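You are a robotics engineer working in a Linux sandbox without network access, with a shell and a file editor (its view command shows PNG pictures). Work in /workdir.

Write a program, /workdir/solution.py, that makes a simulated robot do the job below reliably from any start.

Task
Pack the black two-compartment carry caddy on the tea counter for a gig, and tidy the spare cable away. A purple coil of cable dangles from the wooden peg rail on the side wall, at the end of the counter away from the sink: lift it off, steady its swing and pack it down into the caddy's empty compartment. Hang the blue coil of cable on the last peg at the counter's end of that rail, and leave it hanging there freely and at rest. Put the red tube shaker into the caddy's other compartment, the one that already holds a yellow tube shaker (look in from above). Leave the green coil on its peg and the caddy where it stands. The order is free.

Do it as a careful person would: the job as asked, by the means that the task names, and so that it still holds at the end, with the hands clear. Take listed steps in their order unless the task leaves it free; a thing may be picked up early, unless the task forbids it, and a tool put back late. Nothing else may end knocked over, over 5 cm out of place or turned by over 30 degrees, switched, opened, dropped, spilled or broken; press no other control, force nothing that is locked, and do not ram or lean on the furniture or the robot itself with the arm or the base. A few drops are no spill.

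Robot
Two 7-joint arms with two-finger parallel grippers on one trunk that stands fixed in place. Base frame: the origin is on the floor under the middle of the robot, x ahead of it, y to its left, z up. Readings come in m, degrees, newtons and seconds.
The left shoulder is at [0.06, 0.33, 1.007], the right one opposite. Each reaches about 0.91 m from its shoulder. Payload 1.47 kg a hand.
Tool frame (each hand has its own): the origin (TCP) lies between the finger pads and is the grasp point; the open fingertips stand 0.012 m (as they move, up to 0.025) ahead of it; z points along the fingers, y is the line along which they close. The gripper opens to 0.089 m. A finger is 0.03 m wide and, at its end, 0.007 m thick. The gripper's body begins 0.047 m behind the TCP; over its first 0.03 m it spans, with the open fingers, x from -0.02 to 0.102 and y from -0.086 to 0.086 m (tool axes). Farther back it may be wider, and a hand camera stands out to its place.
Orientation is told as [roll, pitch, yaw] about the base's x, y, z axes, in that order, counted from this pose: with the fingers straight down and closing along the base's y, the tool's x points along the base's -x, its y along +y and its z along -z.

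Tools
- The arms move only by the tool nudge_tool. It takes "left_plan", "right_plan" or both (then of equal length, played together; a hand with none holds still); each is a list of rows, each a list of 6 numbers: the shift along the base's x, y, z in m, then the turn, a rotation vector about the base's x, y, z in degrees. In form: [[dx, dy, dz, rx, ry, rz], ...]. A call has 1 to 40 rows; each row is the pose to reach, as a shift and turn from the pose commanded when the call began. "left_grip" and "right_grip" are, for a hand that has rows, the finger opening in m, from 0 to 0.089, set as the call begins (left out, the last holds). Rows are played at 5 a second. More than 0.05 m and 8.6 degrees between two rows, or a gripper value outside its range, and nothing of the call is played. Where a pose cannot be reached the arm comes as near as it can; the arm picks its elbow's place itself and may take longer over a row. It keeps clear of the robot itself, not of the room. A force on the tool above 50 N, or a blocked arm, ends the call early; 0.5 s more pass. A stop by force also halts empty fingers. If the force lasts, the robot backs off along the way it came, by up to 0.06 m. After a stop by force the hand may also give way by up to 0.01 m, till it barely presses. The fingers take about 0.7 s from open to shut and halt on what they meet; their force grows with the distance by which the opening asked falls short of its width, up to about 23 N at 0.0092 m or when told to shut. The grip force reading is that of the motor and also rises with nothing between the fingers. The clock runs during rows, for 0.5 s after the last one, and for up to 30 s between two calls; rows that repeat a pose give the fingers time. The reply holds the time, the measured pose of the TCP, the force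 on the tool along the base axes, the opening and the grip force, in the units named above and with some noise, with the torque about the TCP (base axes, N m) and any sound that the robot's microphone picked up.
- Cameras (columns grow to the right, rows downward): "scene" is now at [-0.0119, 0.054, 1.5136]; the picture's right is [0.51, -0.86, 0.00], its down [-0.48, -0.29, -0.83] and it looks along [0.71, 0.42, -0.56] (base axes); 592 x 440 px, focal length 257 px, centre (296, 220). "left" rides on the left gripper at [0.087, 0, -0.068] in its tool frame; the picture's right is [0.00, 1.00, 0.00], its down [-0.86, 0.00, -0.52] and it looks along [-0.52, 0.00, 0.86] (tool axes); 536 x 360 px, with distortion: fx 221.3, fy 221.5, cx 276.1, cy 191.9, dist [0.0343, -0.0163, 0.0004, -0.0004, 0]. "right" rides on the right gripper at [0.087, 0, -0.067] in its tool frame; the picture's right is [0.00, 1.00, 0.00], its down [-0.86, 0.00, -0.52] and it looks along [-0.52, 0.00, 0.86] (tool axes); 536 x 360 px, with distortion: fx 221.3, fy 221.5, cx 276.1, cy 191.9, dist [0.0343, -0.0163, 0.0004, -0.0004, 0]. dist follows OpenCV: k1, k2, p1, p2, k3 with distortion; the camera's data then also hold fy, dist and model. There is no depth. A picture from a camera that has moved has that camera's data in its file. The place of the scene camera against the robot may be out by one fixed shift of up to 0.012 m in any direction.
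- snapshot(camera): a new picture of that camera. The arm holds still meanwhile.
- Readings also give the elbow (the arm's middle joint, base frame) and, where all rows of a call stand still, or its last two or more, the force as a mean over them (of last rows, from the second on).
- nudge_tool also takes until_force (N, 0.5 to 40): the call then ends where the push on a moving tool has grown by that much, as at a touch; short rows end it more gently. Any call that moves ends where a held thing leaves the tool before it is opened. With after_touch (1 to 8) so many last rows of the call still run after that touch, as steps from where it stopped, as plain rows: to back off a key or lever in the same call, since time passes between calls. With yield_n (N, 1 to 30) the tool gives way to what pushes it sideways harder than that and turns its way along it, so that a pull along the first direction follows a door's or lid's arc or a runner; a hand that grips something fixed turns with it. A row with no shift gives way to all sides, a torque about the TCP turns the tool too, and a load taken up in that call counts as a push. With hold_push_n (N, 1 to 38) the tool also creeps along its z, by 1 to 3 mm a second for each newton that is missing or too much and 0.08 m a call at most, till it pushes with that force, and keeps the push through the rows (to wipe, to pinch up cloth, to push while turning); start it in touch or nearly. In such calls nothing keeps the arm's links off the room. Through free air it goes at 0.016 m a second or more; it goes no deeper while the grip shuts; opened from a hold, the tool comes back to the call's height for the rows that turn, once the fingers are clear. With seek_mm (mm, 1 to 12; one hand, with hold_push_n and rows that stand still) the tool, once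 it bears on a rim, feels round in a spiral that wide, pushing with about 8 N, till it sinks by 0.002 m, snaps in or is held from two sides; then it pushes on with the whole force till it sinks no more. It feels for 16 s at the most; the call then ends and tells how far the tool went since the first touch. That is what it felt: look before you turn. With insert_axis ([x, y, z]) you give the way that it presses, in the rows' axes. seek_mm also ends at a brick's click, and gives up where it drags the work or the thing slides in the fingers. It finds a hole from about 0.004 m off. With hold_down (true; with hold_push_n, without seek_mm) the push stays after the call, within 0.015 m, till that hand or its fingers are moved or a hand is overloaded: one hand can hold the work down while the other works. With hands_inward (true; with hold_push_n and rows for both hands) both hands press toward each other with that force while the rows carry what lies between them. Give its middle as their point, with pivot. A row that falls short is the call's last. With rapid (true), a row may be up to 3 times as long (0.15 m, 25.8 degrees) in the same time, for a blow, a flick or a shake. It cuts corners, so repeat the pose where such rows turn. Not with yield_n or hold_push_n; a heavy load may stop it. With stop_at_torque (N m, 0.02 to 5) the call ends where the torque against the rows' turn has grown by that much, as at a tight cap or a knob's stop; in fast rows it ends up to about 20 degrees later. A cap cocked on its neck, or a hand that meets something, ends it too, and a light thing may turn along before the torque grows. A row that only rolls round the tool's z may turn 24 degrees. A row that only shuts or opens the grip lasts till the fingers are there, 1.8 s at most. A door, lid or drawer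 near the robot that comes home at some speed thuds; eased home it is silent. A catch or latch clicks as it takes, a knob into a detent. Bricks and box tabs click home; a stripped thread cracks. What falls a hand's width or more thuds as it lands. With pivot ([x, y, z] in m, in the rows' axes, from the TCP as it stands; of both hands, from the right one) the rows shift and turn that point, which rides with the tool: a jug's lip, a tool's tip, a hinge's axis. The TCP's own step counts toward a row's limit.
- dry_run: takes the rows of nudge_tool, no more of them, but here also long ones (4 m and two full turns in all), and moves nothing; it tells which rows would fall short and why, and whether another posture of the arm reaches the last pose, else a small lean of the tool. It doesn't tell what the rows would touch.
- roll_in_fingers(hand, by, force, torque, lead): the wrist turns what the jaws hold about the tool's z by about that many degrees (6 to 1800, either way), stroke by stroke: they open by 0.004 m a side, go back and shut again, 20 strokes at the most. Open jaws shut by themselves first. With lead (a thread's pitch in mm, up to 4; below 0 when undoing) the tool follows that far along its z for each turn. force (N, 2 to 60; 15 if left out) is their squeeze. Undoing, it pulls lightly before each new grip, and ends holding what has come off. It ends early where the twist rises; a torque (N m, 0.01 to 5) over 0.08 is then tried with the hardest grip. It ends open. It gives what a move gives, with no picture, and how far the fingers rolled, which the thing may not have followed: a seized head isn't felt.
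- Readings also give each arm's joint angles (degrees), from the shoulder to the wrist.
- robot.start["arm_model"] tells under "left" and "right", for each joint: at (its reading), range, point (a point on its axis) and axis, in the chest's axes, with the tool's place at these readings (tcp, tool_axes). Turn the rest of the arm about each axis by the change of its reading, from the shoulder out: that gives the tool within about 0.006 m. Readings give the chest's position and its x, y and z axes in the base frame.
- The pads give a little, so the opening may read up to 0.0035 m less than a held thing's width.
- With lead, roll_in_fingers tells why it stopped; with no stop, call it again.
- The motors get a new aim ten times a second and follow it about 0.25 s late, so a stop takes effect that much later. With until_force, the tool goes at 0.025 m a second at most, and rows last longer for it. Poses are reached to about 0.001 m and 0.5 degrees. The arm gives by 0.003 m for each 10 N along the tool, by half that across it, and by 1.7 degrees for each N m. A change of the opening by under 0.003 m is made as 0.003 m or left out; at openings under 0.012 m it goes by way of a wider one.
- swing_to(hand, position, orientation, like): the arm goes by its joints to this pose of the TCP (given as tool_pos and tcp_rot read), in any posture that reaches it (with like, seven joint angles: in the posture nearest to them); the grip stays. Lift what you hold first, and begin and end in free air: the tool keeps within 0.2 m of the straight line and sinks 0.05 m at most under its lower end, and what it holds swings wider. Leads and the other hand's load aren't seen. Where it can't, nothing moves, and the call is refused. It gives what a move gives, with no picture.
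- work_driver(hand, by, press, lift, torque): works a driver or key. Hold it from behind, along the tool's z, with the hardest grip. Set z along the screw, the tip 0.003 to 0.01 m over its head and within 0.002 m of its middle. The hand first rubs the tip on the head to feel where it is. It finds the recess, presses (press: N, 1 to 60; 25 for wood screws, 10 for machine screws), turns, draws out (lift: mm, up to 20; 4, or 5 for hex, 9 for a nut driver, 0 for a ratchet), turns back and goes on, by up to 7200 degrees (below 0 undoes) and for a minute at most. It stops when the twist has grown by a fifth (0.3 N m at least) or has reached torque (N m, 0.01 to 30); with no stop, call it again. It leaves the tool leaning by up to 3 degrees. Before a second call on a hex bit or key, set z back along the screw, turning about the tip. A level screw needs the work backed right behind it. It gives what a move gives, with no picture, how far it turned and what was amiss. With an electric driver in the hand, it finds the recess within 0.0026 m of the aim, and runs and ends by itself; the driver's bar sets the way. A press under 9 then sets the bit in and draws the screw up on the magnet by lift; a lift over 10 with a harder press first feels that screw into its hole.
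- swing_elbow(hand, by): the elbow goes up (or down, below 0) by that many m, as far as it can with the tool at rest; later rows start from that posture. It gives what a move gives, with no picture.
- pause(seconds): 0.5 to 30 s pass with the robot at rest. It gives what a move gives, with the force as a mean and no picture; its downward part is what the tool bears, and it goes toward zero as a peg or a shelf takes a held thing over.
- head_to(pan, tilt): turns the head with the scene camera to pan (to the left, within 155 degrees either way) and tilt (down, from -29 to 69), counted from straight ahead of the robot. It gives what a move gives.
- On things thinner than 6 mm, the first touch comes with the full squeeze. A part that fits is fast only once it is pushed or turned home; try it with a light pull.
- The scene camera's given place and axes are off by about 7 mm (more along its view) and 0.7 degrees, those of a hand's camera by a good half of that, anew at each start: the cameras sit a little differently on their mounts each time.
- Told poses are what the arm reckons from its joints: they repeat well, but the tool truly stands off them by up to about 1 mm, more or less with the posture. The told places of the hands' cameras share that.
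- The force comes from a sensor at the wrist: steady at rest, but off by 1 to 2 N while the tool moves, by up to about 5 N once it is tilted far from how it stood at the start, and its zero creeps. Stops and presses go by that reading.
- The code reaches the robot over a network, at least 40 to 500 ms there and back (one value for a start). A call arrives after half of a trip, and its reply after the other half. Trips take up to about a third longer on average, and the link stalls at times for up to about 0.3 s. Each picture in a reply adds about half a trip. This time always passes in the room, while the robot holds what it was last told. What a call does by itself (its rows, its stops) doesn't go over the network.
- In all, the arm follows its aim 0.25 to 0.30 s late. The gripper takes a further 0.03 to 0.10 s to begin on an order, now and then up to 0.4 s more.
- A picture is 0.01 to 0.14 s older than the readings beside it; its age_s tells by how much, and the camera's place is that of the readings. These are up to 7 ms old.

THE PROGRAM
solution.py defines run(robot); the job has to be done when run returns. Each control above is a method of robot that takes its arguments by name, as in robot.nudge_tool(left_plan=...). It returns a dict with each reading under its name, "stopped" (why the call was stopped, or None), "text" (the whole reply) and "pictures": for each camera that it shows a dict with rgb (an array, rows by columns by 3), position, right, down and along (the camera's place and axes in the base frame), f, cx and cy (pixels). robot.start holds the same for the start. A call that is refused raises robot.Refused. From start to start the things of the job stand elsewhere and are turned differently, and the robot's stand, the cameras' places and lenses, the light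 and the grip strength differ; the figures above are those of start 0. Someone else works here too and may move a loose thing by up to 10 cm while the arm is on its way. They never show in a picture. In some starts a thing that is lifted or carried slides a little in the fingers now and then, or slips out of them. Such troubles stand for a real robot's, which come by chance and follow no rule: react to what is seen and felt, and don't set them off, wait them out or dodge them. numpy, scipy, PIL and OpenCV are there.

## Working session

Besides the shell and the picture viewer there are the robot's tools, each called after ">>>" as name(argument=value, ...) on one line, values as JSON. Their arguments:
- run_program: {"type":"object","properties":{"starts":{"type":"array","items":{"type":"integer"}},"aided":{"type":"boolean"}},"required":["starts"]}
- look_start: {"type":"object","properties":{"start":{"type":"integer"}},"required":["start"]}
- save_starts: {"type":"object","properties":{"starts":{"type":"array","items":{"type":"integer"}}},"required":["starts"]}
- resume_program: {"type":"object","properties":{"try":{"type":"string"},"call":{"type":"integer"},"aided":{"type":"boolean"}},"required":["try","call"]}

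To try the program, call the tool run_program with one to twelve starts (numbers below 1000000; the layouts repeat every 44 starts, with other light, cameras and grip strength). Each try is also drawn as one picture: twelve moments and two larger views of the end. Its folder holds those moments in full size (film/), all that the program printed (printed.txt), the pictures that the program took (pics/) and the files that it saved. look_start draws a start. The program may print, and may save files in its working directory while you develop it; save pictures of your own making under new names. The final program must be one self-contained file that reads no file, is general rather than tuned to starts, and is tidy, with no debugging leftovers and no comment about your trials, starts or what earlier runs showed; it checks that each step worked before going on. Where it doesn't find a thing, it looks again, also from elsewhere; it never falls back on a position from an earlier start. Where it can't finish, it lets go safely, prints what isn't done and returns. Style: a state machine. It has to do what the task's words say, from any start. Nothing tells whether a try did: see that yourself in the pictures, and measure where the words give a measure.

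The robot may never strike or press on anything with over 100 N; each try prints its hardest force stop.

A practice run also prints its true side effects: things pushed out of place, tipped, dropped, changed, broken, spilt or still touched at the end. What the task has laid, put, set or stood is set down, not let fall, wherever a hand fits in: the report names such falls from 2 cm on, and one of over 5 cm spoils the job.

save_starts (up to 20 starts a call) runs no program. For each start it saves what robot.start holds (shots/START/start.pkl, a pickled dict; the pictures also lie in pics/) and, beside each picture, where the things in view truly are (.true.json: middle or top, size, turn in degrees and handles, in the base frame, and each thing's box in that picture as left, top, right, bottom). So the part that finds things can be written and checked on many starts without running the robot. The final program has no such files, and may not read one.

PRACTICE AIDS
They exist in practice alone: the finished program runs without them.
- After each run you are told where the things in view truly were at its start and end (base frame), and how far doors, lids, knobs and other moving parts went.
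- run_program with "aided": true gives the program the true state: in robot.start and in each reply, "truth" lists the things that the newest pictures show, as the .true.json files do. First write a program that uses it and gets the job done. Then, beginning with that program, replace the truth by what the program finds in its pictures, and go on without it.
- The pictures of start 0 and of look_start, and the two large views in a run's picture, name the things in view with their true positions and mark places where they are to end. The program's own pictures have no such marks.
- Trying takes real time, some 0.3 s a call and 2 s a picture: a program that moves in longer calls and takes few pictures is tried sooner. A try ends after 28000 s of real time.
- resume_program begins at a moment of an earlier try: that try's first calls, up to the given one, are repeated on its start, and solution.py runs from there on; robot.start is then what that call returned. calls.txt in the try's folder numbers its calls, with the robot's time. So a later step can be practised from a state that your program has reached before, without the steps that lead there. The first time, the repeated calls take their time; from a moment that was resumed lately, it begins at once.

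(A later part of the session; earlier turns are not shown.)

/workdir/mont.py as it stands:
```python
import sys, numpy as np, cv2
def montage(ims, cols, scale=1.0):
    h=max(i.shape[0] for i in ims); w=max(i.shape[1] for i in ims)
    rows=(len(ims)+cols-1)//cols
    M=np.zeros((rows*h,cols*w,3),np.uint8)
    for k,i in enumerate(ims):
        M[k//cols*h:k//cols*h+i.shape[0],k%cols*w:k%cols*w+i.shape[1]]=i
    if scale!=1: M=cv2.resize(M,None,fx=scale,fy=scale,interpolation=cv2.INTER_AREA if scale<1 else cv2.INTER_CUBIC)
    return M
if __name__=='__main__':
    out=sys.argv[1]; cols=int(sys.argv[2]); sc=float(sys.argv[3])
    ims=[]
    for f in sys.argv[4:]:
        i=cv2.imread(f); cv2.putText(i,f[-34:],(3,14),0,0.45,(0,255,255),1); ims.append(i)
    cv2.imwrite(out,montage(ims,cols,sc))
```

View /tmp/m.png

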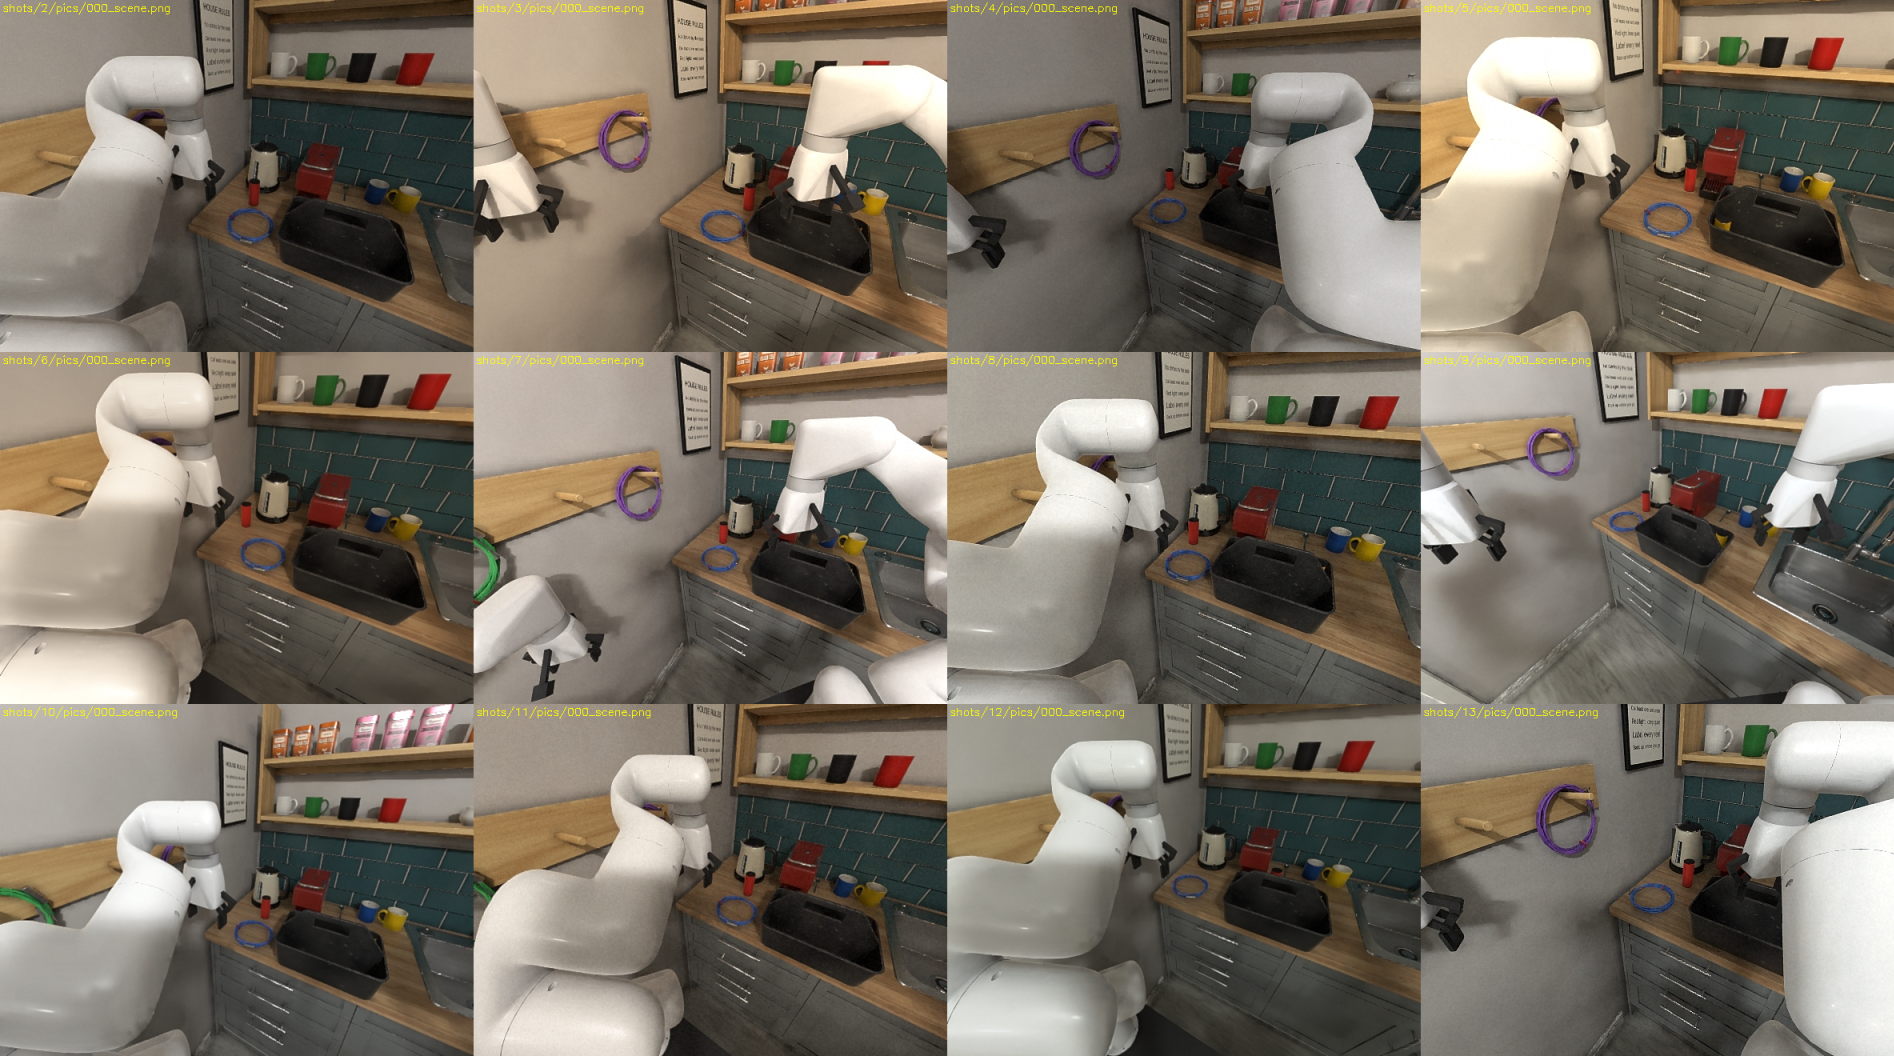

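```bash
cd /workdir; cat > tab.py <<'E'
import pickle, json, numpy as np
for s in range(32):
    d=pickle.load(open(f'shots/{s}/start.pkl','rb'))
    t=json.load(open(f'shots/{s}/pics/000_scene.true.json'))['things']
    peg=[x for x in t if x['name']=='right cable peg']
    print('==',s,'head',d['head pan, tilt'],'L',np.round(d['left_tool_pos'],2),np.round(d['left_tcp_rot']),'R',np.round(d['right_tool_pos'],2),np.round(d['right_tcp_rot']), 'chz', d['chest position'][2], 'peg',peg[0]['top'] if peg else None,peg[0]['yaw'] if peg else None)
    if not peg: print(t); continue
    a=np.radians(peg[0]['yaw']); R=np.array([[np.cos(a),np.sin(a),0],[-np.sin(a),np.cos(a),0],[0,0,1]]); o=np.array(peg[0]['top'])*[1,1,0]
    out=['base '+str(np.round(R@-o,3)[:2])]
    for x in t:
        if x['name']=='right cable peg': continue
        p=x.get('centre',x.get('top'))
        if p is None: out.append(str(x)); continue
        out.append('%s %s %s'%(x['name'][:7],np.round(R@(np.array(p)-o),3).tolist(),round(x.get('yaw',0)-peg[0]['yaw'])))
    print('    ',' | '.join(out))
E
python3 tab.py
```

```text
== 0 head [30.9, 34.3] L [0.33 0.33 1.23] [0. 0. 0.] R [ 0.33 -0.33  1.23] [-0.  0.  0.] chz 1.007 peg [0.37, 0.505, 1.374] 0.0
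     base [-0.37  -0.505] | coiled  [0.0, 0.041, 1.297] 0 | coiled  [0.21, -0.104, 0.921] 180 | tube sh [0.367, -0.085, 0.97] 24 | carry c [0.213, -0.414, 1.015] 90
== 1 head [-16.3, 27.8] L [0.42 0.24 1.23] [0. 0. 0.] R [ 0.33 -0.33  1.23] [-0.  0.  0.] chz 1.007 peg [0.689, 0.025, 1.374] -45.0
     base [-0.47  -0.505] | coiled  [0.001, 0.042, 1.297] 0 | coiled  [0.21, -0.107, 0.921] 180 | tube sh [0.368, -0.074, 0.97] -33 | coiled  [-0.46, 0.041, 1.297] 0 | carry c [0.214, -0.417, 1.015] 90 | tube sh [0.298, -0.551, 0.974] 0
== 2 head [27.0, 30.1] L [0.33 0.33 1.23] [0. 0. 0.] R [ 0.33 -0.33  1.23] [0. 0. 0.] chz 1.0069 peg [0.37, 0.455, 1.374] 0.0
     base [-0.37  -0.455] | coiled  [0.0, 0.041, 1.297] 0 | coiled  [0.21, -0.176, 0.921] 180 | tube sh [0.355, -0.13, 0.97] -7
== 3 head [-14.7, 27.3] L [0.42 0.24 1.23] [0. 0. 0.] R [ 0.33 -0.33  1.23] [ 0. -0.  0.] chz 1.0069 peg [0.689, 0.025, 1.374] -45.0
     base [-0.47  -0.505] | coiled  [0.001, 0.042, 1.297] 0 | caddy [0.155, -0.514, 0.914] 90 | coiled  [0.191, -0.212, 0.921] -5 | tube sh [0.366, -0.254, 0.97] -5 | coiled  [-0.46, 0.041, 1.297] 0 | carry c [0.214, -0.513, 1.015] 90 | tube sh [0.298, -0.648, 0.974] 0 | coffee  [0.416, -0.395, 1.145] 45
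== 4 head [-18.2, 28.3] L [0.32 0.26 1.23] [0. 0. 0.] R [ 0.33 -0.33  1.23] [-0. -0.  0.] chz 1.0069 peg [0.619, 0.025, 1.374] -45.0
     base [-0.42  -0.455] | coiled  [0.0, 0.041, 1.297] 0 | caddy [0.185, -0.445, 0.914] 90 | coiled  [0.225, -0.074, 0.921] 156 | tube sh [0.426, 0.03, 0.97] 20 | coiled  [-0.46, 0.041, 1.297] 0 | carry c [0.245, -0.445, 1.015] 90 | tube sh [0.328, -0.58, 0.974] 0 | coffee  [0.446, -0.326, 1.145] 45
== 5 head [22.9, 31.1] L [0.33 0.33 1.23] [-0.  0.  0.] R [ 0.33 -0.33  1.23] [-0.  0.  0.] chz 1.0068 peg None None
[{'name': 'coiled cable', 'centre': [0.42, 0.496, 1.297], 'size': [0.205, 0.201, 0.032], 'yaw': 0.0, 'tilt': 89, 'foot_top_z': [1.169, 1.425], 'box': [141, 122, 173, 147]}, {'name': 'coiled cable', 'centre': [0.62, 0.265, 0.921], 'size': [0.205, 0.201, 0.032], 'yaw': 180.0, 'tilt': 0, 'foot_top_z': [0.905, 0.938], 'box': [278, 253, 339, 299]}, {'name': 'tube shaker', 'centre': [0.859, 0.248, 0.97], 'size': [0.048, 0.048, 0.12], 'yaw': 147.0, 'tilt': 0, 'foot_top_z': [0.91, 1.03], 'box': [329, 204, 346, 240]}, {'name': 'tube shaker', 'centre': [0.57, 0.063, 0.974], 'size': [0.048, 0.048, 0.12], 'yaw': 176.0, 'tilt': 0, 'foot_top_z': [0.914, 1.034], 'box': [367, 266, 389, 289]}]
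== 6 head [26.5, 36.4] L [0.33 0.33 1.23] [-0. -0.  0.] R [ 0.33 -0.33  1.23] [-0.  0.  0.] chz 1.0069 peg [0.37, 0.455, 1.374] 0.0
     base [-0.37  -0.455] | coiled  [0.0, 0.041, 1.297] 0 | coiled  [0.21, -0.209, 0.921] 180 | tube sh [0.377, -0.055, 0.97] -61 | tube sh [0.297, -0.653, 0.974] 0 | carry c [0.213, -0.519, 1.015] 90
== 7 head [-14.5, 29.9] L [0.32 0.26 0.97] [ 0.  0. -0.] R [ 0.33 -0.33  1.23] [ 0. -0. -0.] chz 1.0069 peg [0.619, 0.025, 1.374] -45.0
     base [-0.42  -0.455] | coiled  [0.0, 0.041, 1.297] 0 | caddy [0.155, -0.525, 0.914] 90 | coiled  [0.225, -0.16, 0.921] -93 | tube sh [0.374, -0.107, 0.97] 20 | carry c [0.213, -0.525, 1.015] 90 | coiled  [-0.46, 0.041, 1.297] 0 | coffee  [0.416, -0.406, 1.145] 45 | tube sh [0.298, -0.66, 0.974] 0
== 8 head [27.4, 30.1] L [0.33 0.33 1.23] [ 0. -0.  0.] R [ 0.33 -0.33  1.23] [0. 0. 0.] chz 1.0071 peg None None
[{'name': 'coiled cable', 'centre': [0.42, 0.496, 1.297], 'size': [0.205, 0.201, 0.032], 'yaw': 0.0, 'tilt': 89, 'foot_top_z': [1.169, 1.425], 'box': [179, 129, 210, 150]}, {'name': 'coiled cable', 'centre': [0.63, 0.369, 0.921], 'size': [0.205, 0.201, 0.032], 'yaw': 180.0, 'tilt': 0, 'foot_top_z': [0.905, 0.938], 'box': [272, 247, 329, 288]}, {'name': 'tube shaker', 'centre': [0.802, 0.425, 0.97], 'size': [0.048, 0.048, 0.12], 'yaw': -7.0, 'tilt': 0, 'foot_top_z': [0.91, 1.03], 'box': [301, 207, 315, 241]}]
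== 9 head [-4.5, 35.3] L [0.33 0.33 1.23] [0. 0. 0.] R [ 0.33 -0.33  1.23] [0. 0. 0.] chz 1.0069 peg [0.831, 0.308, 1.374] -45.0
     base [-0.37  -0.805] | coiled  [0.0, 0.041, 1.297] 0 | caddy [0.155, -0.483, 0.914] 90 | coiled  [0.219, -0.113, 0.921] 13 | tube sh [0.392, -0.105, 0.97] 5 | tube sh [0.297, -0.617, 0.974] 0 | carry c [0.214, -0.482, 1.015] 90
== 10 head [29.6, 24.4] L [0.33 0.33 1.23] [ 0.  0. -0.] R [ 0.33 -0.33  1.23] [-0.  0.  0.] chz 1.0071 peg None None
[{'name': 'coiled cable', 'centre': [0.47, 0.546, 1.297], 'size': [0.205, 0.201, 0.032], 'yaw': 0.0, 'tilt': 89, 'foot_top_z': [1.169, 1.425], 'box': [200, 177, 217, 198]}, {'name': 'coiled cable', 'centre': [0.68, 0.347, 0.921], 'size': [0.205, 0.201, 0.032], 'yaw': 180.0, 'tilt': 0, 'foot_top_z': [0.905, 0.938], 'box': [293, 270, 342, 306]}, {'name': 'tube shaker', 'centre': [0.846, 0.357, 0.97], 'size': [0.048, 0.048, 0.12], 'yaw': -59.0, 'tilt': 0, 'foot_top_z': [0.91, 1.03], 'box': [326, 239, 339, 269]}, {'name': 'coiled cable', 'centre': [0.01, 0.546, 1.297], 'size': [0.205, 0.201, 0.032], 'yaw': 0.0, 'tilt': 89, 'foot_top_z': [1.169, 1.425], 'box': [0, 226, 72, 277]}]
== 11 head [31.5, 34.5] L [0.33 0.33 1.23] [0. 0. 0.] R [ 0.33 -0.33  1.23] [-0.  0.  0.] chz 1.0072 peg [0.37, 0.505, 1.374] 0.0
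     base [-0.37  -0.505] | coiled  [0.0, 0.041, 1.297] 0 | coiled  [0.21, -0.22, 0.921] 180 | tube sh [0.364, -0.212, 0.97] -74
== 12 head [28.5, 35.6] L [0.33 0.33 1.23] [0. 0. 0.] R [ 0.33 -0.33  1.23] [ 0. -0.  0.] chz 1.0072 peg None None
[{'name': 'coiled cable', 'centre': [0.42, 0.496, 1.297], 'size': [0.205, 0.201, 0.032], 'yaw': 0.0, 'tilt': 89, 'foot_top_z': [1.169, 1.425], 'box': [198, 114, 220, 129]}, {'name': 'coiled cable', 'centre': [0.666, 0.373, 0.921], 'size': [0.205, 0.201, 0.032], 'yaw': -166.0, 'tilt': 0, 'foot_top_z': [0.905, 0.938], 'box': [281, 213, 326, 243]}, {'name': 'tube shaker', 'centre': [0.83, 0.001, 0.97], 'size': [0.048, 0.048, 0.12], 'yaw': 94.0, 'tilt': 0, 'foot_top_z': [0.91, 1.03], 'box': [404, 204, 420, 215]}]
== 13 head [-13.3, 33.7] L [0.32 0.26 1.23] [0. 0. 0.] R [ 0.33 -0.33  1.23] [0. 0. 0.] chz 1.007 peg [0.619, 0.025, 1.374] -45.0
     base [-0.42  -0.455] | coiled  [0.0, 0.041, 1.297] 0 | caddy [0.19, -0.445, 0.914] 90 | coiled  [0.24, -0.066, 0.921] 84 | tube sh [0.412, -0.144, 0.97] 92 | coiled  [-0.46, 0.041, 1.297] 0 | carry c [0.247, -0.445, 1.015] 90 | tube sh [0.332, -0.58, 0.974] 0 | coffee  [0.451, -0.325, 1.145] 45
== 14 head [29.2, 35.5] L [0.33 0.33 1.23] [0. 0. 0.] R [ 0.33 -0.33  1.23] [0. 0. 0.] chz 1.007 peg None None
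[{'name': 'coiled cable', 'centre': [0.42, 0.496, 1.297], 'size': [0.205, 0.201, 0.032], 'yaw': 0.0, 'tilt': 89, 'foot_top_z': [1.169, 1.425], 'box': [202, 113, 228, 129]}, {'name': 'coiled cable', 'centre': [0.63, 0.365, 0.921], 'size': [0.205, 0.201, 0.032], 'yaw': 180.0, 'tilt': 0, 'foot_top_z': [0.905, 0.938], 'box': [282, 222, 331, 257]}, {'name': 'tube shaker', 'centre': [0.828, 0.285, 0.97], 'size': [0.048, 0.048, 0.12], 'yaw': -164.0, 'tilt': 0, 'foot_top_z': [0.91, 1.03], 'box': [338, 191, 353, 222]}, {'name': 'coiled cable', 'centre': [-0.04, 0.496, 1.297], 'size': [0.205, 0.201, 0.032], 'yaw': 0.0, 'tilt': 89, 'foot_top_z': [1.169, 1.425], 'box': [0, 197, 19, 216]}]
== 15 head [23.8, 28.5] L [0.33 0.33 1.23] [0. 0. 0.] R [ 0.33 -0.33  1.23] [0. 0. 0.] chz 1.007 peg [0.37, 0.455, 1.374] 0.0
     base [-0.37  -0.455] | coiled  [0.0, 0.041, 1.297] 0 | coiled  [0.193, -0.085, 0.921] -87 | tube sh [0.35, -0.18, 0.97] 148
== 16 head [-15.2, 34.8] L [0.32 0.26 1.23] [0. 0. 0.] R [ 0.33 -0.33  1.23] [ 0.  0. -0.] chz 1.007 peg [0.619, 0.025, 1.374] -45.0
     base [-0.42  -0.455] | coiled  [0.0, 0.041, 1.297] 0 | caddy [0.155, -0.429, 0.914] 90 | coiled  [0.197, -0.103, 0.921] -102 | tube sh [0.37, -0.124, 0.97] -78 | coiled  [-0.46, 0.041, 1.297] 0 | carry c [0.213, -0.429, 1.015] 90 | tube sh [0.298, -0.564, 0.974] 0 | coffee  [0.416, -0.31, 1.145] 45
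== 17 head [24.9, 31.1] L [0.33 0.33 1.23] [-0.  0.  0.] R [ 0.33 -0.33  1.23] [ 0. -0.  0.] chz 1.0072 peg None None
[{'name': 'coiled cable', 'centre': [0.42, 0.496, 1.297], 'size': [0.205, 0.201, 0.032], 'yaw': 0.0, 'tilt': 89, 'foot_top_z': [1.169, 1.425], 'box': [148, 124, 181, 151]}, {'name': 'caddy', 'top': [0.666, -0.011, 0.914], 'size': [0.316, 0.099], 'yaw': 1.0}, {'name': 'coiled cable', 'centre': [0.616, 0.33, 0.921], 'size': [0.205, 0.201, 0.032], 'yaw': -3.0, 'tilt': 0, 'foot_top_z': [0.905, 0.938], 'box': [263, 249, 323, 293]}, {'name': 'tube shaker', 'centre': [0.637, 0.163, 0.97], 'size': [0.048, 0.048, 0.12], 'yaw': 112.0, 'tilt': 0, 'foot_top_z': [0.91, 1.03], 'box': [338, 247, 360, 290]}, {'name': 'caddy', 'top': [0.668, -0.128, 0.914], 'size': [0.316, 0.099], 'yaw': 1.0}, {'name': 'tube shaker', 'centre': [0.535, -0.156, 0.974], 'size': [0.048, 0.048, 0.12], 'yaw': -89.0, 'tilt': 0, 'foot_top_z': [0.914, 1.034], 'box': [466, 309, 500, 337]}]
== 18 head [-13.3, 34.1] L [0.32 0.26 1.23] [-0. -0.  0.] R [ 0.33 -0.33  1.23] [0. 0. 0.] chz 1.007 peg [0.619, 0.025, 1.374] -45.0
     base [-0.42  -0.455] | coiled  [0.0, 0.041, 1.297] 0 | caddy [0.187, -0.445, 0.914] 90 | coiled  [0.243, -0.069, 0.921] 4 | tube sh [0.41, -0.092, 0.97] 26 | coiled  [-0.46, 0.041, 1.297] 0 | carry c [0.245, -0.445, 1.015] 90 | tube sh [0.33, -0.58, 0.974] 0 | coffee  [0.448, -0.326, 1.145] 45
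== 19 head [-14.1, 26.5] L [0.42 0.24 1.23] [-0.  0. -0.] R [ 0.33 -0.33  1.23] [0. 0. 0.] chz 1.007 peg [0.689, 0.025, 1.374] -45.0
     base [-0.47  -0.505] | coiled  [0.001, 0.042, 1.297] 0 | coiled  [0.212, -0.188, 0.921] 187 | tube sh [0.38, -0.167, 0.97] 11 | coiled  [-0.46, 0.041, 1.297] 0 | carry c [0.214, -0.533, 1.015] 90 | tube sh [0.298, -0.667, 0.974] 0 | coffee  [0.416, -0.413, 1.145] 45
== 20 head [-2.7, 30.0] L [0.33 0.33 1.23] [0. 0. 0.] R [ 0.33 -0.33  1.23] [0. 0. 0.] chz 1.0069 peg [0.831, 0.308, 1.374] -45.0
     base [-0.37  -0.805] | coiled  [0.0, 0.041, 1.297] 0 | caddy [0.188, -0.445, 0.914] 90 | coiled  [0.222, -0.095, 0.921] 183 | tube sh [0.415, 0.026, 0.97] 163 | tube sh [0.331, -0.58, 0.974] 0
== 21 head [29.7, 32.1] L [0.33 0.33 1.23] [0. 0. 0.] R [ 0.33 -0.33  1.23] [0. 0. 0.] chz 1.007 peg [0.42, 0.505, 1.374] 0.0
     base [-0.42  -0.505] | coiled  [0.0, 0.041, 1.297] 0 | coiled  [0.232, -0.111, 0.921] -173 | tube sh [0.432, -0.006, 0.97] -5
== 22 head [-18.2, 26.8] L [0.32 0.26 0.97] [0. 0. 0.] R [ 0.33 -0.33  1.23] [-0. -0. -0.] chz 1.0071 peg [0.654, -0.011, 1.374] -45.0
     base [-0.47  -0.455] | coiled  [-0.001, 0.042, 1.297] 0 | coiled  [0.213, -0.07, 0.921] 138 | tube sh [0.445, -0.036, 0.97] -92 | coiled  [-0.46, 0.042, 1.297] 0 | carry c [0.26, -0.445, 1.015] 90 | tube sh [0.343, -0.579, 0.974] 0
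== 23 head [-9.1, 31.8] L [0.42 0.24 1.23] [0. 0. 0.] R [ 0.33 -0.33  1.23] [0. 0. 0.] chz 1.0071 peg [0.689, 0.025, 1.374] -45.0
     base [-0.47  -0.505] | coiled  [0.001, 0.042, 1.297] 0 | coiled  [0.202, -0.099, 0.921] 159 | tube sh [0.396, -0.167, 0.97] 182 | coiled  [-0.46, 0.041, 1.297] 0 | carry c [0.255, -0.445, 1.015] 90 | tube sh [0.339, -0.579, 0.974] 0
== 24 head [-15.5, 29.8] L [0.42 0.24 1.23] [ 0.  0. -0.] R [ 0.33 -0.33  1.23] [0. 0. 0.] chz 1.007 peg [0.689, 0.025, 1.374] -45.0
     base [-0.47  -0.505] | coiled  [0.001, 0.042, 1.297] 0 | coiled  [0.224, -0.103, 0.921] -124 | tube sh [0.429, -0.141, 0.97] -76 | coiled  [-0.46, 0.041, 1.297] 0 | carry c [0.25, -0.445, 1.015] 90 | tube sh [0.334, -0.579, 0.974] 0
== 25 head [24.5, 25.3] L [0.33 0.33 1.23] [0. 0. 0.] R [ 0.33 -0.33  1.23] [ 0. -0.  0.] chz 1.007 peg None None
[{'name': 'coiled cable', 'centre': [0.47, 0.496, 1.297], 'size': [0.205, 0.201, 0.032], 'yaw': 0.0, 'tilt': 89, 'foot_top_z': [1.169, 1.425], 'box': [174, 168, 192, 205]}, {'name': 'coiled cable', 'centre': [0.68, 0.292, 0.921], 'size': [0.205, 0.201, 0.032], 'yaw': 180.0, 'tilt': 0, 'foot_top_z': [0.905, 0.938], 'box': [287, 272, 342, 313]}, {'name': 'tube shaker', 'centre': [0.837, 0.397, 0.97], 'size': [0.048, 0.048, 0.12], 'yaw': 21.0, 'tilt': 0, 'foot_top_z': [0.91, 1.03], 'box': [298, 231, 311, 265]}, {'name': 'coiled cable', 'centre': [0.01, 0.496, 1.297], 'size': [0.205, 0.201, 0.032], 'yaw': 0.0, 'tilt': 89, 'foot_top_z': [1.169, 1.425], 'box': [0, 279, 16, 308]}]
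== 26 head [30.3, 32.3] L [0.33 0.33 1.23] [0. 0. 0.] R [ 0.33 -0.33  1.23] [0. 0. 0.] chz 1.0071 peg [0.42, 0.505, 1.374] 0.0
     base [-0.42  -0.505] | coiled  [0.0, 0.041, 1.297] 0 | coiled  [0.21, -0.169, 0.921] 180 | tube sh [0.374, -0.114, 0.97] 144
== 27 head [27.0, 26.1] L [0.33 0.33 1.23] [0. 0. 0.] R [ 0.33 -0.33  1.23] [0. 0. 0.] chz 1.0071 peg None None
[{'name': 'coiled cable', 'centre': [0.42, 0.496, 1.297], 'size': [0.205, 0.201, 0.032], 'yaw': 0.0, 'tilt': 89, 'foot_top_z': [1.169, 1.425], 'box': [198, 172, 224, 192]}, {'name': 'coiled cable', 'centre': [0.612, 0.413, 0.921], 'size': [0.205, 0.201, 0.032], 'yaw': -102.0, 'tilt': 0, 'foot_top_z': [0.905, 0.938], 'box': [264, 262, 312, 295]}, {'name': 'tube shaker', 'centre': [0.806, 0.345, 0.97], 'size': [0.048, 0.048, 0.12], 'yaw': 65.0, 'tilt': 0, 'foot_top_z': [0.91, 1.03], 'box': [315, 232, 327, 261]}, {'name': 'coiled cable', 'centre': [-0.04, 0.496, 1.297], 'size': [0.205, 0.201, 0.032], 'yaw': 0.0, 'tilt': 89, 'foot_top_z': [1.169, 1.425], 'box': [0, 251, 33, 275]}]
== 28 head [-15.4, 31.2] L [0.32 0.26 1.23] [-0.  0.  0.] R [ 0.33 -0.33  1.23] [0. 0. 0.] chz 1.007 peg [0.619, 0.025, 1.374] -45.0
     base [-0.42  -0.455] | coiled  [0.0, 0.041, 1.297] 0 | caddy [0.155, -0.515, 0.914] 90 | coiled  [0.192, -0.202, 0.921] -8 | tube sh [0.396, -0.279, 0.97] -5 | coiled  [-0.46, 0.041, 1.297] 0 | carry c [0.213, -0.515, 1.015] 90 | coffee  [0.416, -0.396, 1.145] 45 | tube sh [0.298, -0.65, 0.974] 0
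== 29 head [-19.2, 29.1] L [0.32 0.26 0.97] [-0.  0.  0.] R [ 0.33 -0.33  1.23] [0. 0. 0.] chz 1.0068 peg [0.654, -0.011, 1.374] -45.0
     base [-0.47  -0.455] | coiled  [-0.001, 0.042, 1.297] 0 | caddy [0.155, -0.52, 0.914] 90 | coiled  [0.191, -0.163, 0.921] -89 | tube sh [0.375, -0.235, 0.97] -47 | carry c [0.213, -0.52, 1.015] 90 | coiled  [-0.46, 0.042, 1.297] 0 | coffee  [0.415, -0.4, 1.145] 45
== 30 head [30.2, 29.3] L [0.33 0.33 1.23] [0. 0. 0.] R [ 0.33 -0.33  1.23] [0. 0. 0.] chz 1.007 peg [0.37, 0.505, 1.374] 0.0
     base [-0.37  -0.505] | coiled  [0.0, 0.041, 1.297] 0 | coiled  [0.207, -0.163, 0.921] -2 | tube sh [0.362, -0.203, 0.97] 158
== 31 head [-48.3, 37.3] L [0.33 0.33 1.23] [ 0. -0.  0.] R [ 0.19 -0.71  1.23] [ 0.  0. -0.] chz 1.0069 peg [0.405, -0.37, 1.374] -90.0
     base [-0.37  -0.405] | coiled  [0.0, 0.041, 1.297] 0 | coiled  [0.219, -0.038, 0.921] 270 | tube sh [0.388, -0.061, 0.97] 149 | coffee  [0.415, -0.277, 1.145] 90 | coffee  [0.528, -0.277, 1.137] 90 | coiled  [-0.46, 0.041, 1.297] 0 | coffee  [0.508, -0.277, 1.022] 270 | kettle  [0.529, -0.022, 1.125] 90 | kettle  [0.431, -0.074, 0.948] 90 | carry c [0.213, -0.397, 1.015] 90 | kettle [0.528, -0.05, 1.024] 270 | mug [0.62, -0.285, 1.467] -65 | tube sh [0.297, -0.531, 0.974] 0 | mug [0.62, -0.435, 1.467] -30 | kettle  [0.528, -0.019, 0.921] 270
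```

```bash
cd /workdir; python3 mont.py /tmp/m.png 3 1 $(for s in 31 17 12 20; do echo shots/$s/pics/000_scene.png shots/$s/pics/000_left.png shots/$s/pics/000_right.png; done); cat shots/31/pics/000_right.true.json | python3 -c "
import json,sys
for t in json.load(sys.stdin)['things']: print(t)"; python3 -c "
import pickle
for s in (1,4,7,9,22,31):
    d=pickle.load(open(f'shots/{s}/start.pkl','rb')); print(s,d['left_joint angles'],d['left_elbow'],d['right_joint angles'],d['right_elbow'])
"
```

```text
{'name': 'coiled cable', 'centre': [0.446, -0.37, 1.297], 'size': [0.205, 0.201, 0.032], 'yaw': -90.0, 'tilt': 89, 'foot_top_z': [1.169, 1.425]}
{'name': 'coiled cable', 'centre': [0.367, -0.589, 0.921], 'size': [0.205, 0.201, 0.032], 'yaw': 180.0, 'tilt': 0, 'foot_top_z': [0.905, 0.938], 'box': [290, 166, 382, 242]}
{'name': 'right cable peg', 'top': [0.405, -0.37, 1.374], 'size': [0.02, 0.1], 'yaw': -90.0}
{'name': 'tube shaker', 'centre': [0.344, -0.758, 0.97], 'size': [0.048, 0.048, 0.12], 'yaw': 59.0, 'tilt': 0, 'foot_top_z': [0.91, 1.03], 'box': [230, 187, 265, 248]}
{'name': 'coffee machine pod lever', 'centre': [0.128, -0.785, 1.145], 'handles': [[0.128, -0.743, 1.147]], 'moves': 'turns', 'axis': [1.0, 0.0, 0.0], 'pivot': [0.128, -0.863, 1.141], 'now': -0.0, 'shut_open': [0.0, 95.0], 'box': [-8, 0, 237, 190]}
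{'name': 'coffee machine brew button', 'centre': [0.128, -0.898, 1.137], 'handles': [[0.128, -0.898, 1.139]], 'moves': 'slides', 'axis': [0.0, 0.0, -1.0], 'now': -0.0, 'shut_open': [0.0, 0.002], 'box': [-10, 94, 26, 126]}
{'name': 'coiled cable', 'centre': [0.446, 0.09, 1.297], 'size': [0.205, 0.201, 0.032], 'yaw': -90.0, 'tilt': 89, 'foot_top_z': [1.169, 1.425]}
{'name': 'coffee machine', 'centre': [0.128, -0.878, 1.022], 'size': [0.13, 0.33, 0.225], 'yaw': 180.0, 'tilt': 0, 'foot_top_z': [0.91, 1.135], 'box': [-21, -6, 274, 184]}
{'name': 'kettle lid', 'centre': [0.383, -0.899, 1.125], 'handles': [[0.399, -0.898, 1.148]], 'moves': 'turns', 'axis': [0.0, -1.0, 0.0], 'pivot': [0.324, -0.898, 1.125], 'now': -0.0, 'shut_open': [0.0, 82.0], 'box': [86, 275, 181, 325]}
{'name': 'kettle switch', 'centre': [0.331, -0.801, 0.948], 'handles': [[0.328, -0.797, 0.952]], 'moves': 'turns', 'axis': [-0.87, -0.5, 0.0], 'pivot': [0.35, -0.835, 0.948], 'now': -0.0, 'shut_open': [0.0, 14.0], 'box': [212, 193, 238, 210]}
{'name': 'carry caddy', 'centre': [0.008, -0.583, 1.015], 'size': [0.36, 0.26, 0.21], 'yaw': 0.0, 'tilt': 0, 'foot_top_z': [0.91, 1.12], 'handles': [[0.008, -0.583, 1.108]], 'box': [272, -7, 552, 143]}
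{'name': 'kettle', 'centre': [0.355, -0.898, 1.024], 'size': [0.219, 0.156, 0.196], 'yaw': 180.0, 'tilt': 0, 'foot_top_z': [0.926, 1.122], 'handles': [[0.261, -0.898, 1.039]], 'box': [90, 188, 224, 319]}
{'name': 'mug', 'centre': [0.12, -0.99, 1.467], 'size': [0.116, 0.078, 0.095], 'yaw': -155.0, 'tilt': 0, 'foot_top_z': [1.42, 1.515], 'handles': [[0.071, -1.013, 1.475]]}
{'name': 'tube shaker', 'centre': [-0.126, -0.667, 0.974], 'size': [0.048, 0.048, 0.12], 'yaw': -90.0, 'tilt': 0, 'foot_top_z': [0.914, 1.034]}
{'name': 'mug', 'centre': [-0.03, -0.99, 1.467], 'size': [0.116, 0.078, 0.095], 'yaw': -120.0, 'tilt': 0, 'foot_top_z': [1.42, 1.515], 'handles': [[-0.057, -1.036, 1.475]]}
{'name': 'kettle base', 'centre': [0.386, -0.898, 0.921], 'size': [0.179, 0.179, 0.023], 'yaw': 180.0, 'tilt': 0, 'foot_top_z': [0.91, 0.933], 'box': [141, 188, 231, 244]}
1 [95.3, -27.7, -52.4, 83.9, -23.5, 112.2, -142.9] [0.1111, 0.434, 1.281] [65.2, -41.8, -29.8, 98.8, -22.0, 117.4, -148.4] [0.0159, -0.488, 1.2559]
4 [71.9, -39.2, -27.7, 99.4, -19.0, 115.3, -138.5] [0.0369, 0.4791, 1.2631] [-60.1, -40.1, 28.5, 99.1, 19.8, 115.8, 151.5] [0.0052, -0.185, 1.2609]
7 [35.2, -44.2, -17.4, 152.2, -12.7, 71.1, -153.4] [-0.0691, 0.44, 1.252] [76.6, -46.5, -32.0, 98.0, -26.6, 120.8, -141.0] [0.045, -0.5141, 1.2409]
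9 [89.5, -52.4, -32.6, 96.7, -32.0, 126.2, -132.0] [0.0871, 0.5351, 1.2211] [65.1, -41.9, -29.8, 98.9, -21.9, 117.2, -148.4] [0.0162, -0.4881, 1.2559]
22 [36.0, -44.2, -18.0, 152.1, -13.1, 71.2, -152.8] [-0.067, 0.4421, 1.252] [-63.1, -41.3, 29.3, 99.1, 21.1, 116.6, 149.9] [0.0109, -0.177, 1.2571]
31 [87.1, -51.3, -32.6, 97.0, -31.0, 125.1, -133.7] [0.0781, 0.532, 1.225] [-69.4, -6.7, -1.9, 80.0, -0.2, 106.6, 108.7] [0.0649, -0.348, 1.3039]
```

View /tmp/m.png

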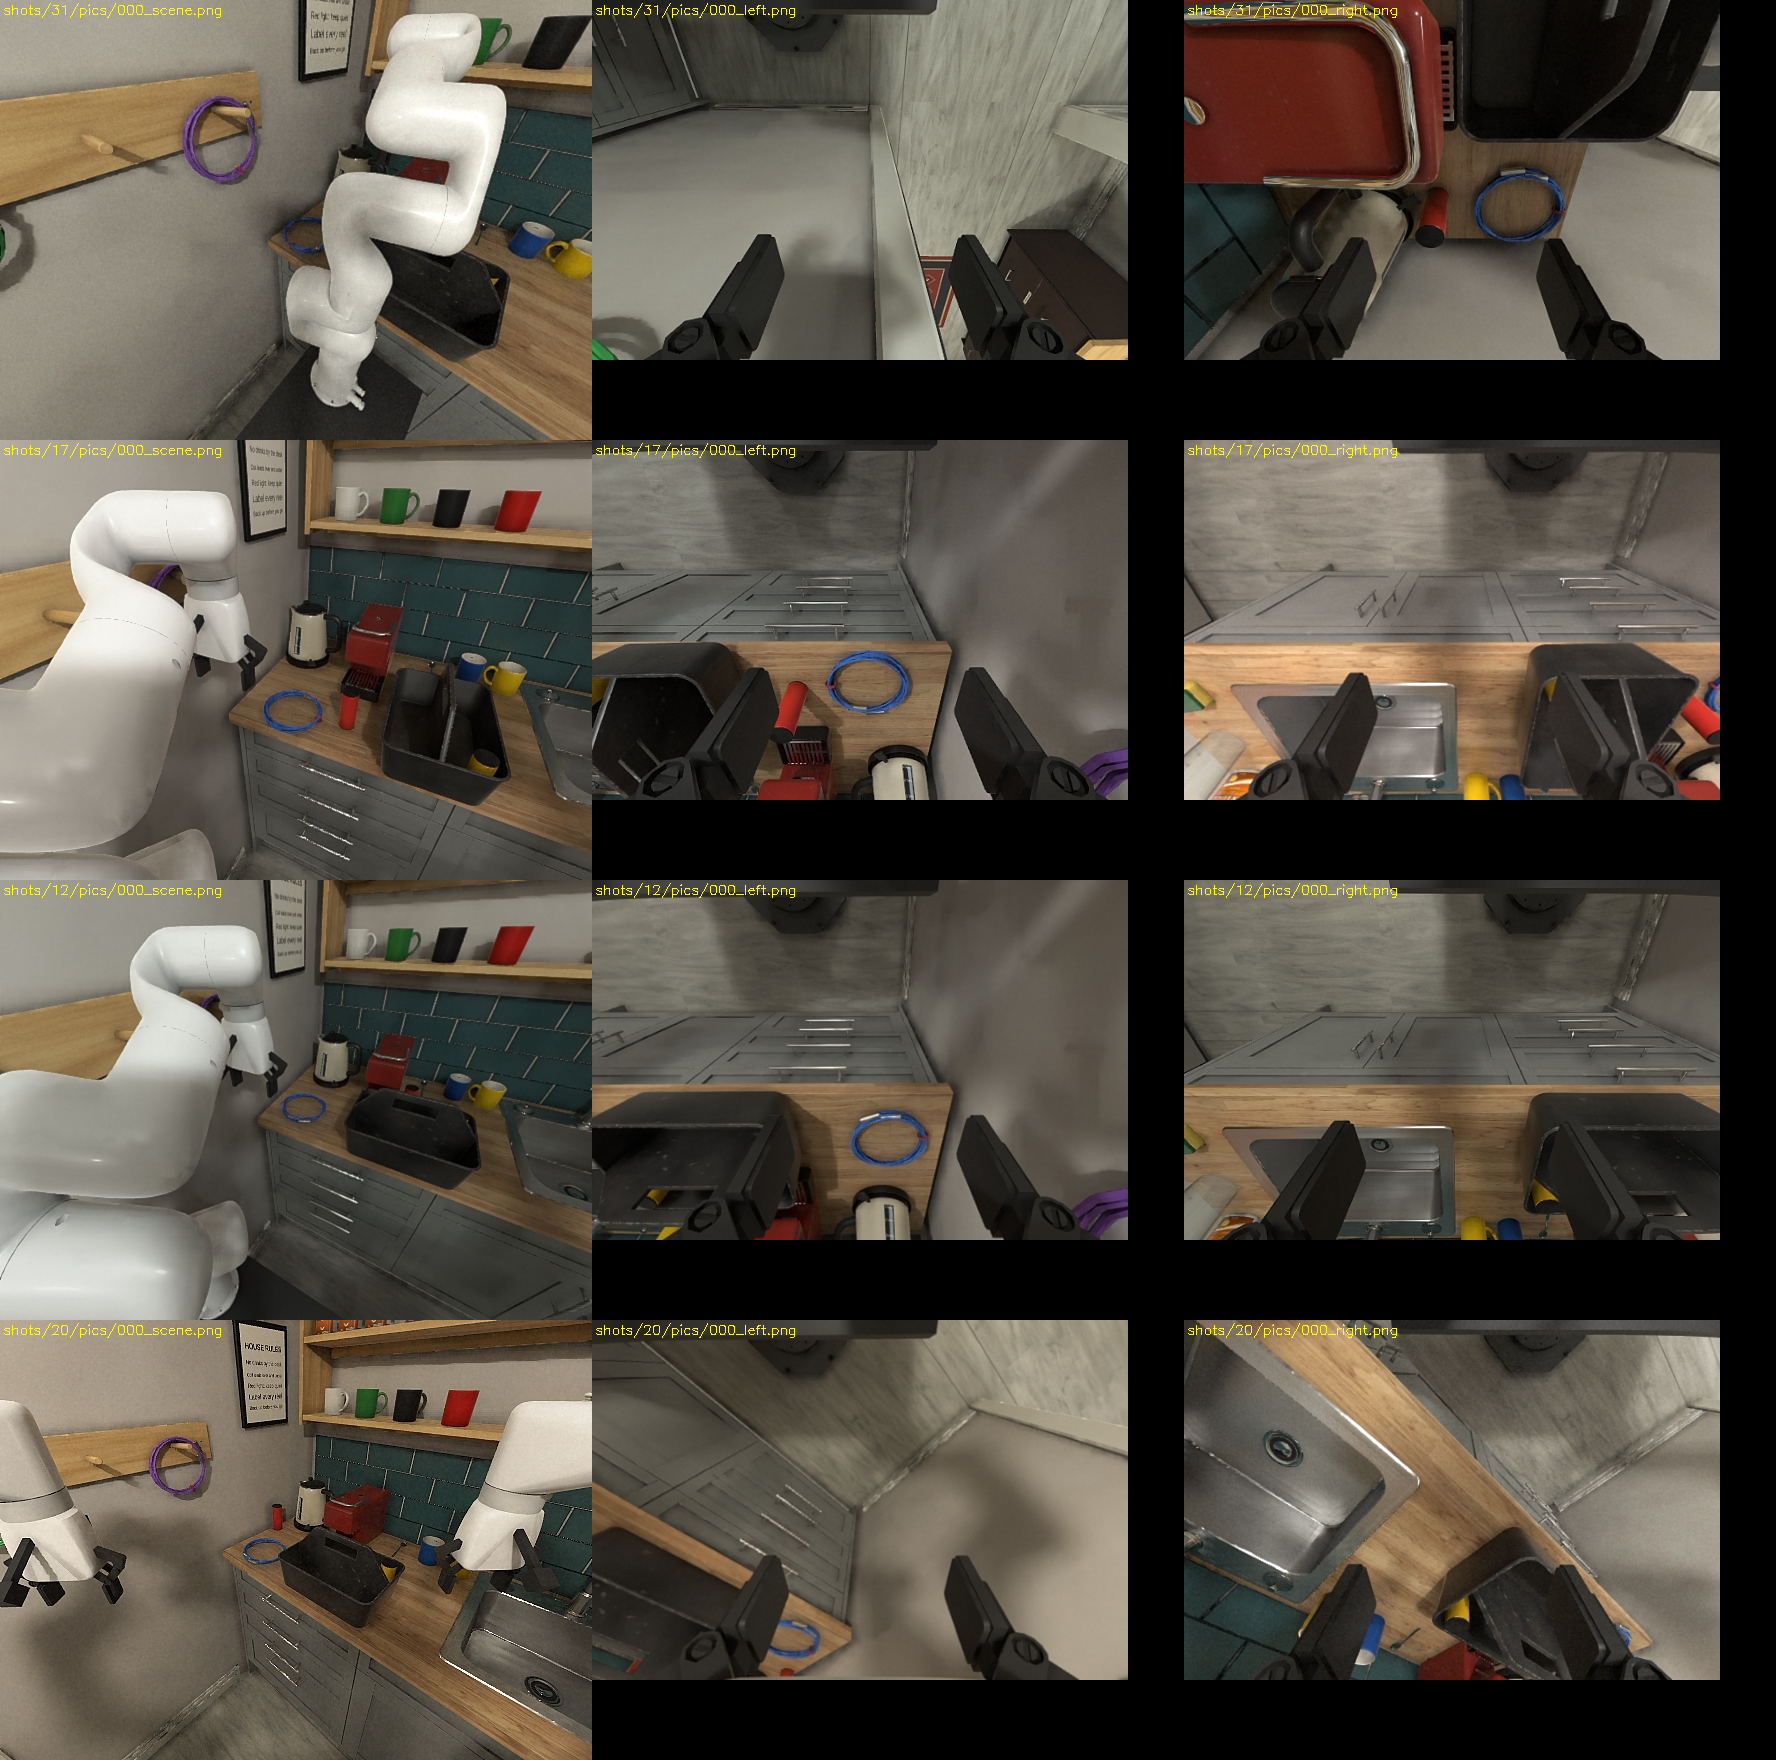

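>>> save_starts(starts=[32,33,34,35,36,37,38,39,40,41,42,43])

```text
shots/32: start.pkl, pics/000_scene.true.json, pics/000_right.true.json, pics/000_left.true.json
shots/33: start.pkl, pics/000_scene.true.json, pics/000_right.true.json, pics/000_left.true.json
shots/34: start.pkl, pics/000_scene.true.json, pics/000_right.true.json, pics/000_left.true.json
shots/35: start.pkl, pics/000_scene.true.json, pics/000_right.true.json, pics/000_left.true.json
shots/36: start.pkl, pics/000_scene.true.json, pics/000_right.true.json, pics/000_left.true.json
shots/37: start.pkl, pics/000_scene.true.json, pics/000_right.true.json, pics/000_left.true.json
shots/38: start.pkl, pics/000_scene.true.json, pics/000_right.true.json, pics/000_left.true.json
shots/39: start.pkl, pics/000_scene.true.json, pics/000_right.true.json, pics/000_left.true.json
shots/40: start.pkl, pics/000_scene.true.json, pics/000_right.true.json, pics/000_left.true.json
start 41: the simulator could not run this start; take another
shots/42: start.pkl, pics/000_scene.true.json, pics/000_right.true.json, pics/000_left.true.json
shots/43: start.pkl, pics/000_scene.true.json, pics/000_right.true.json, pics/000_left.true.json
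```

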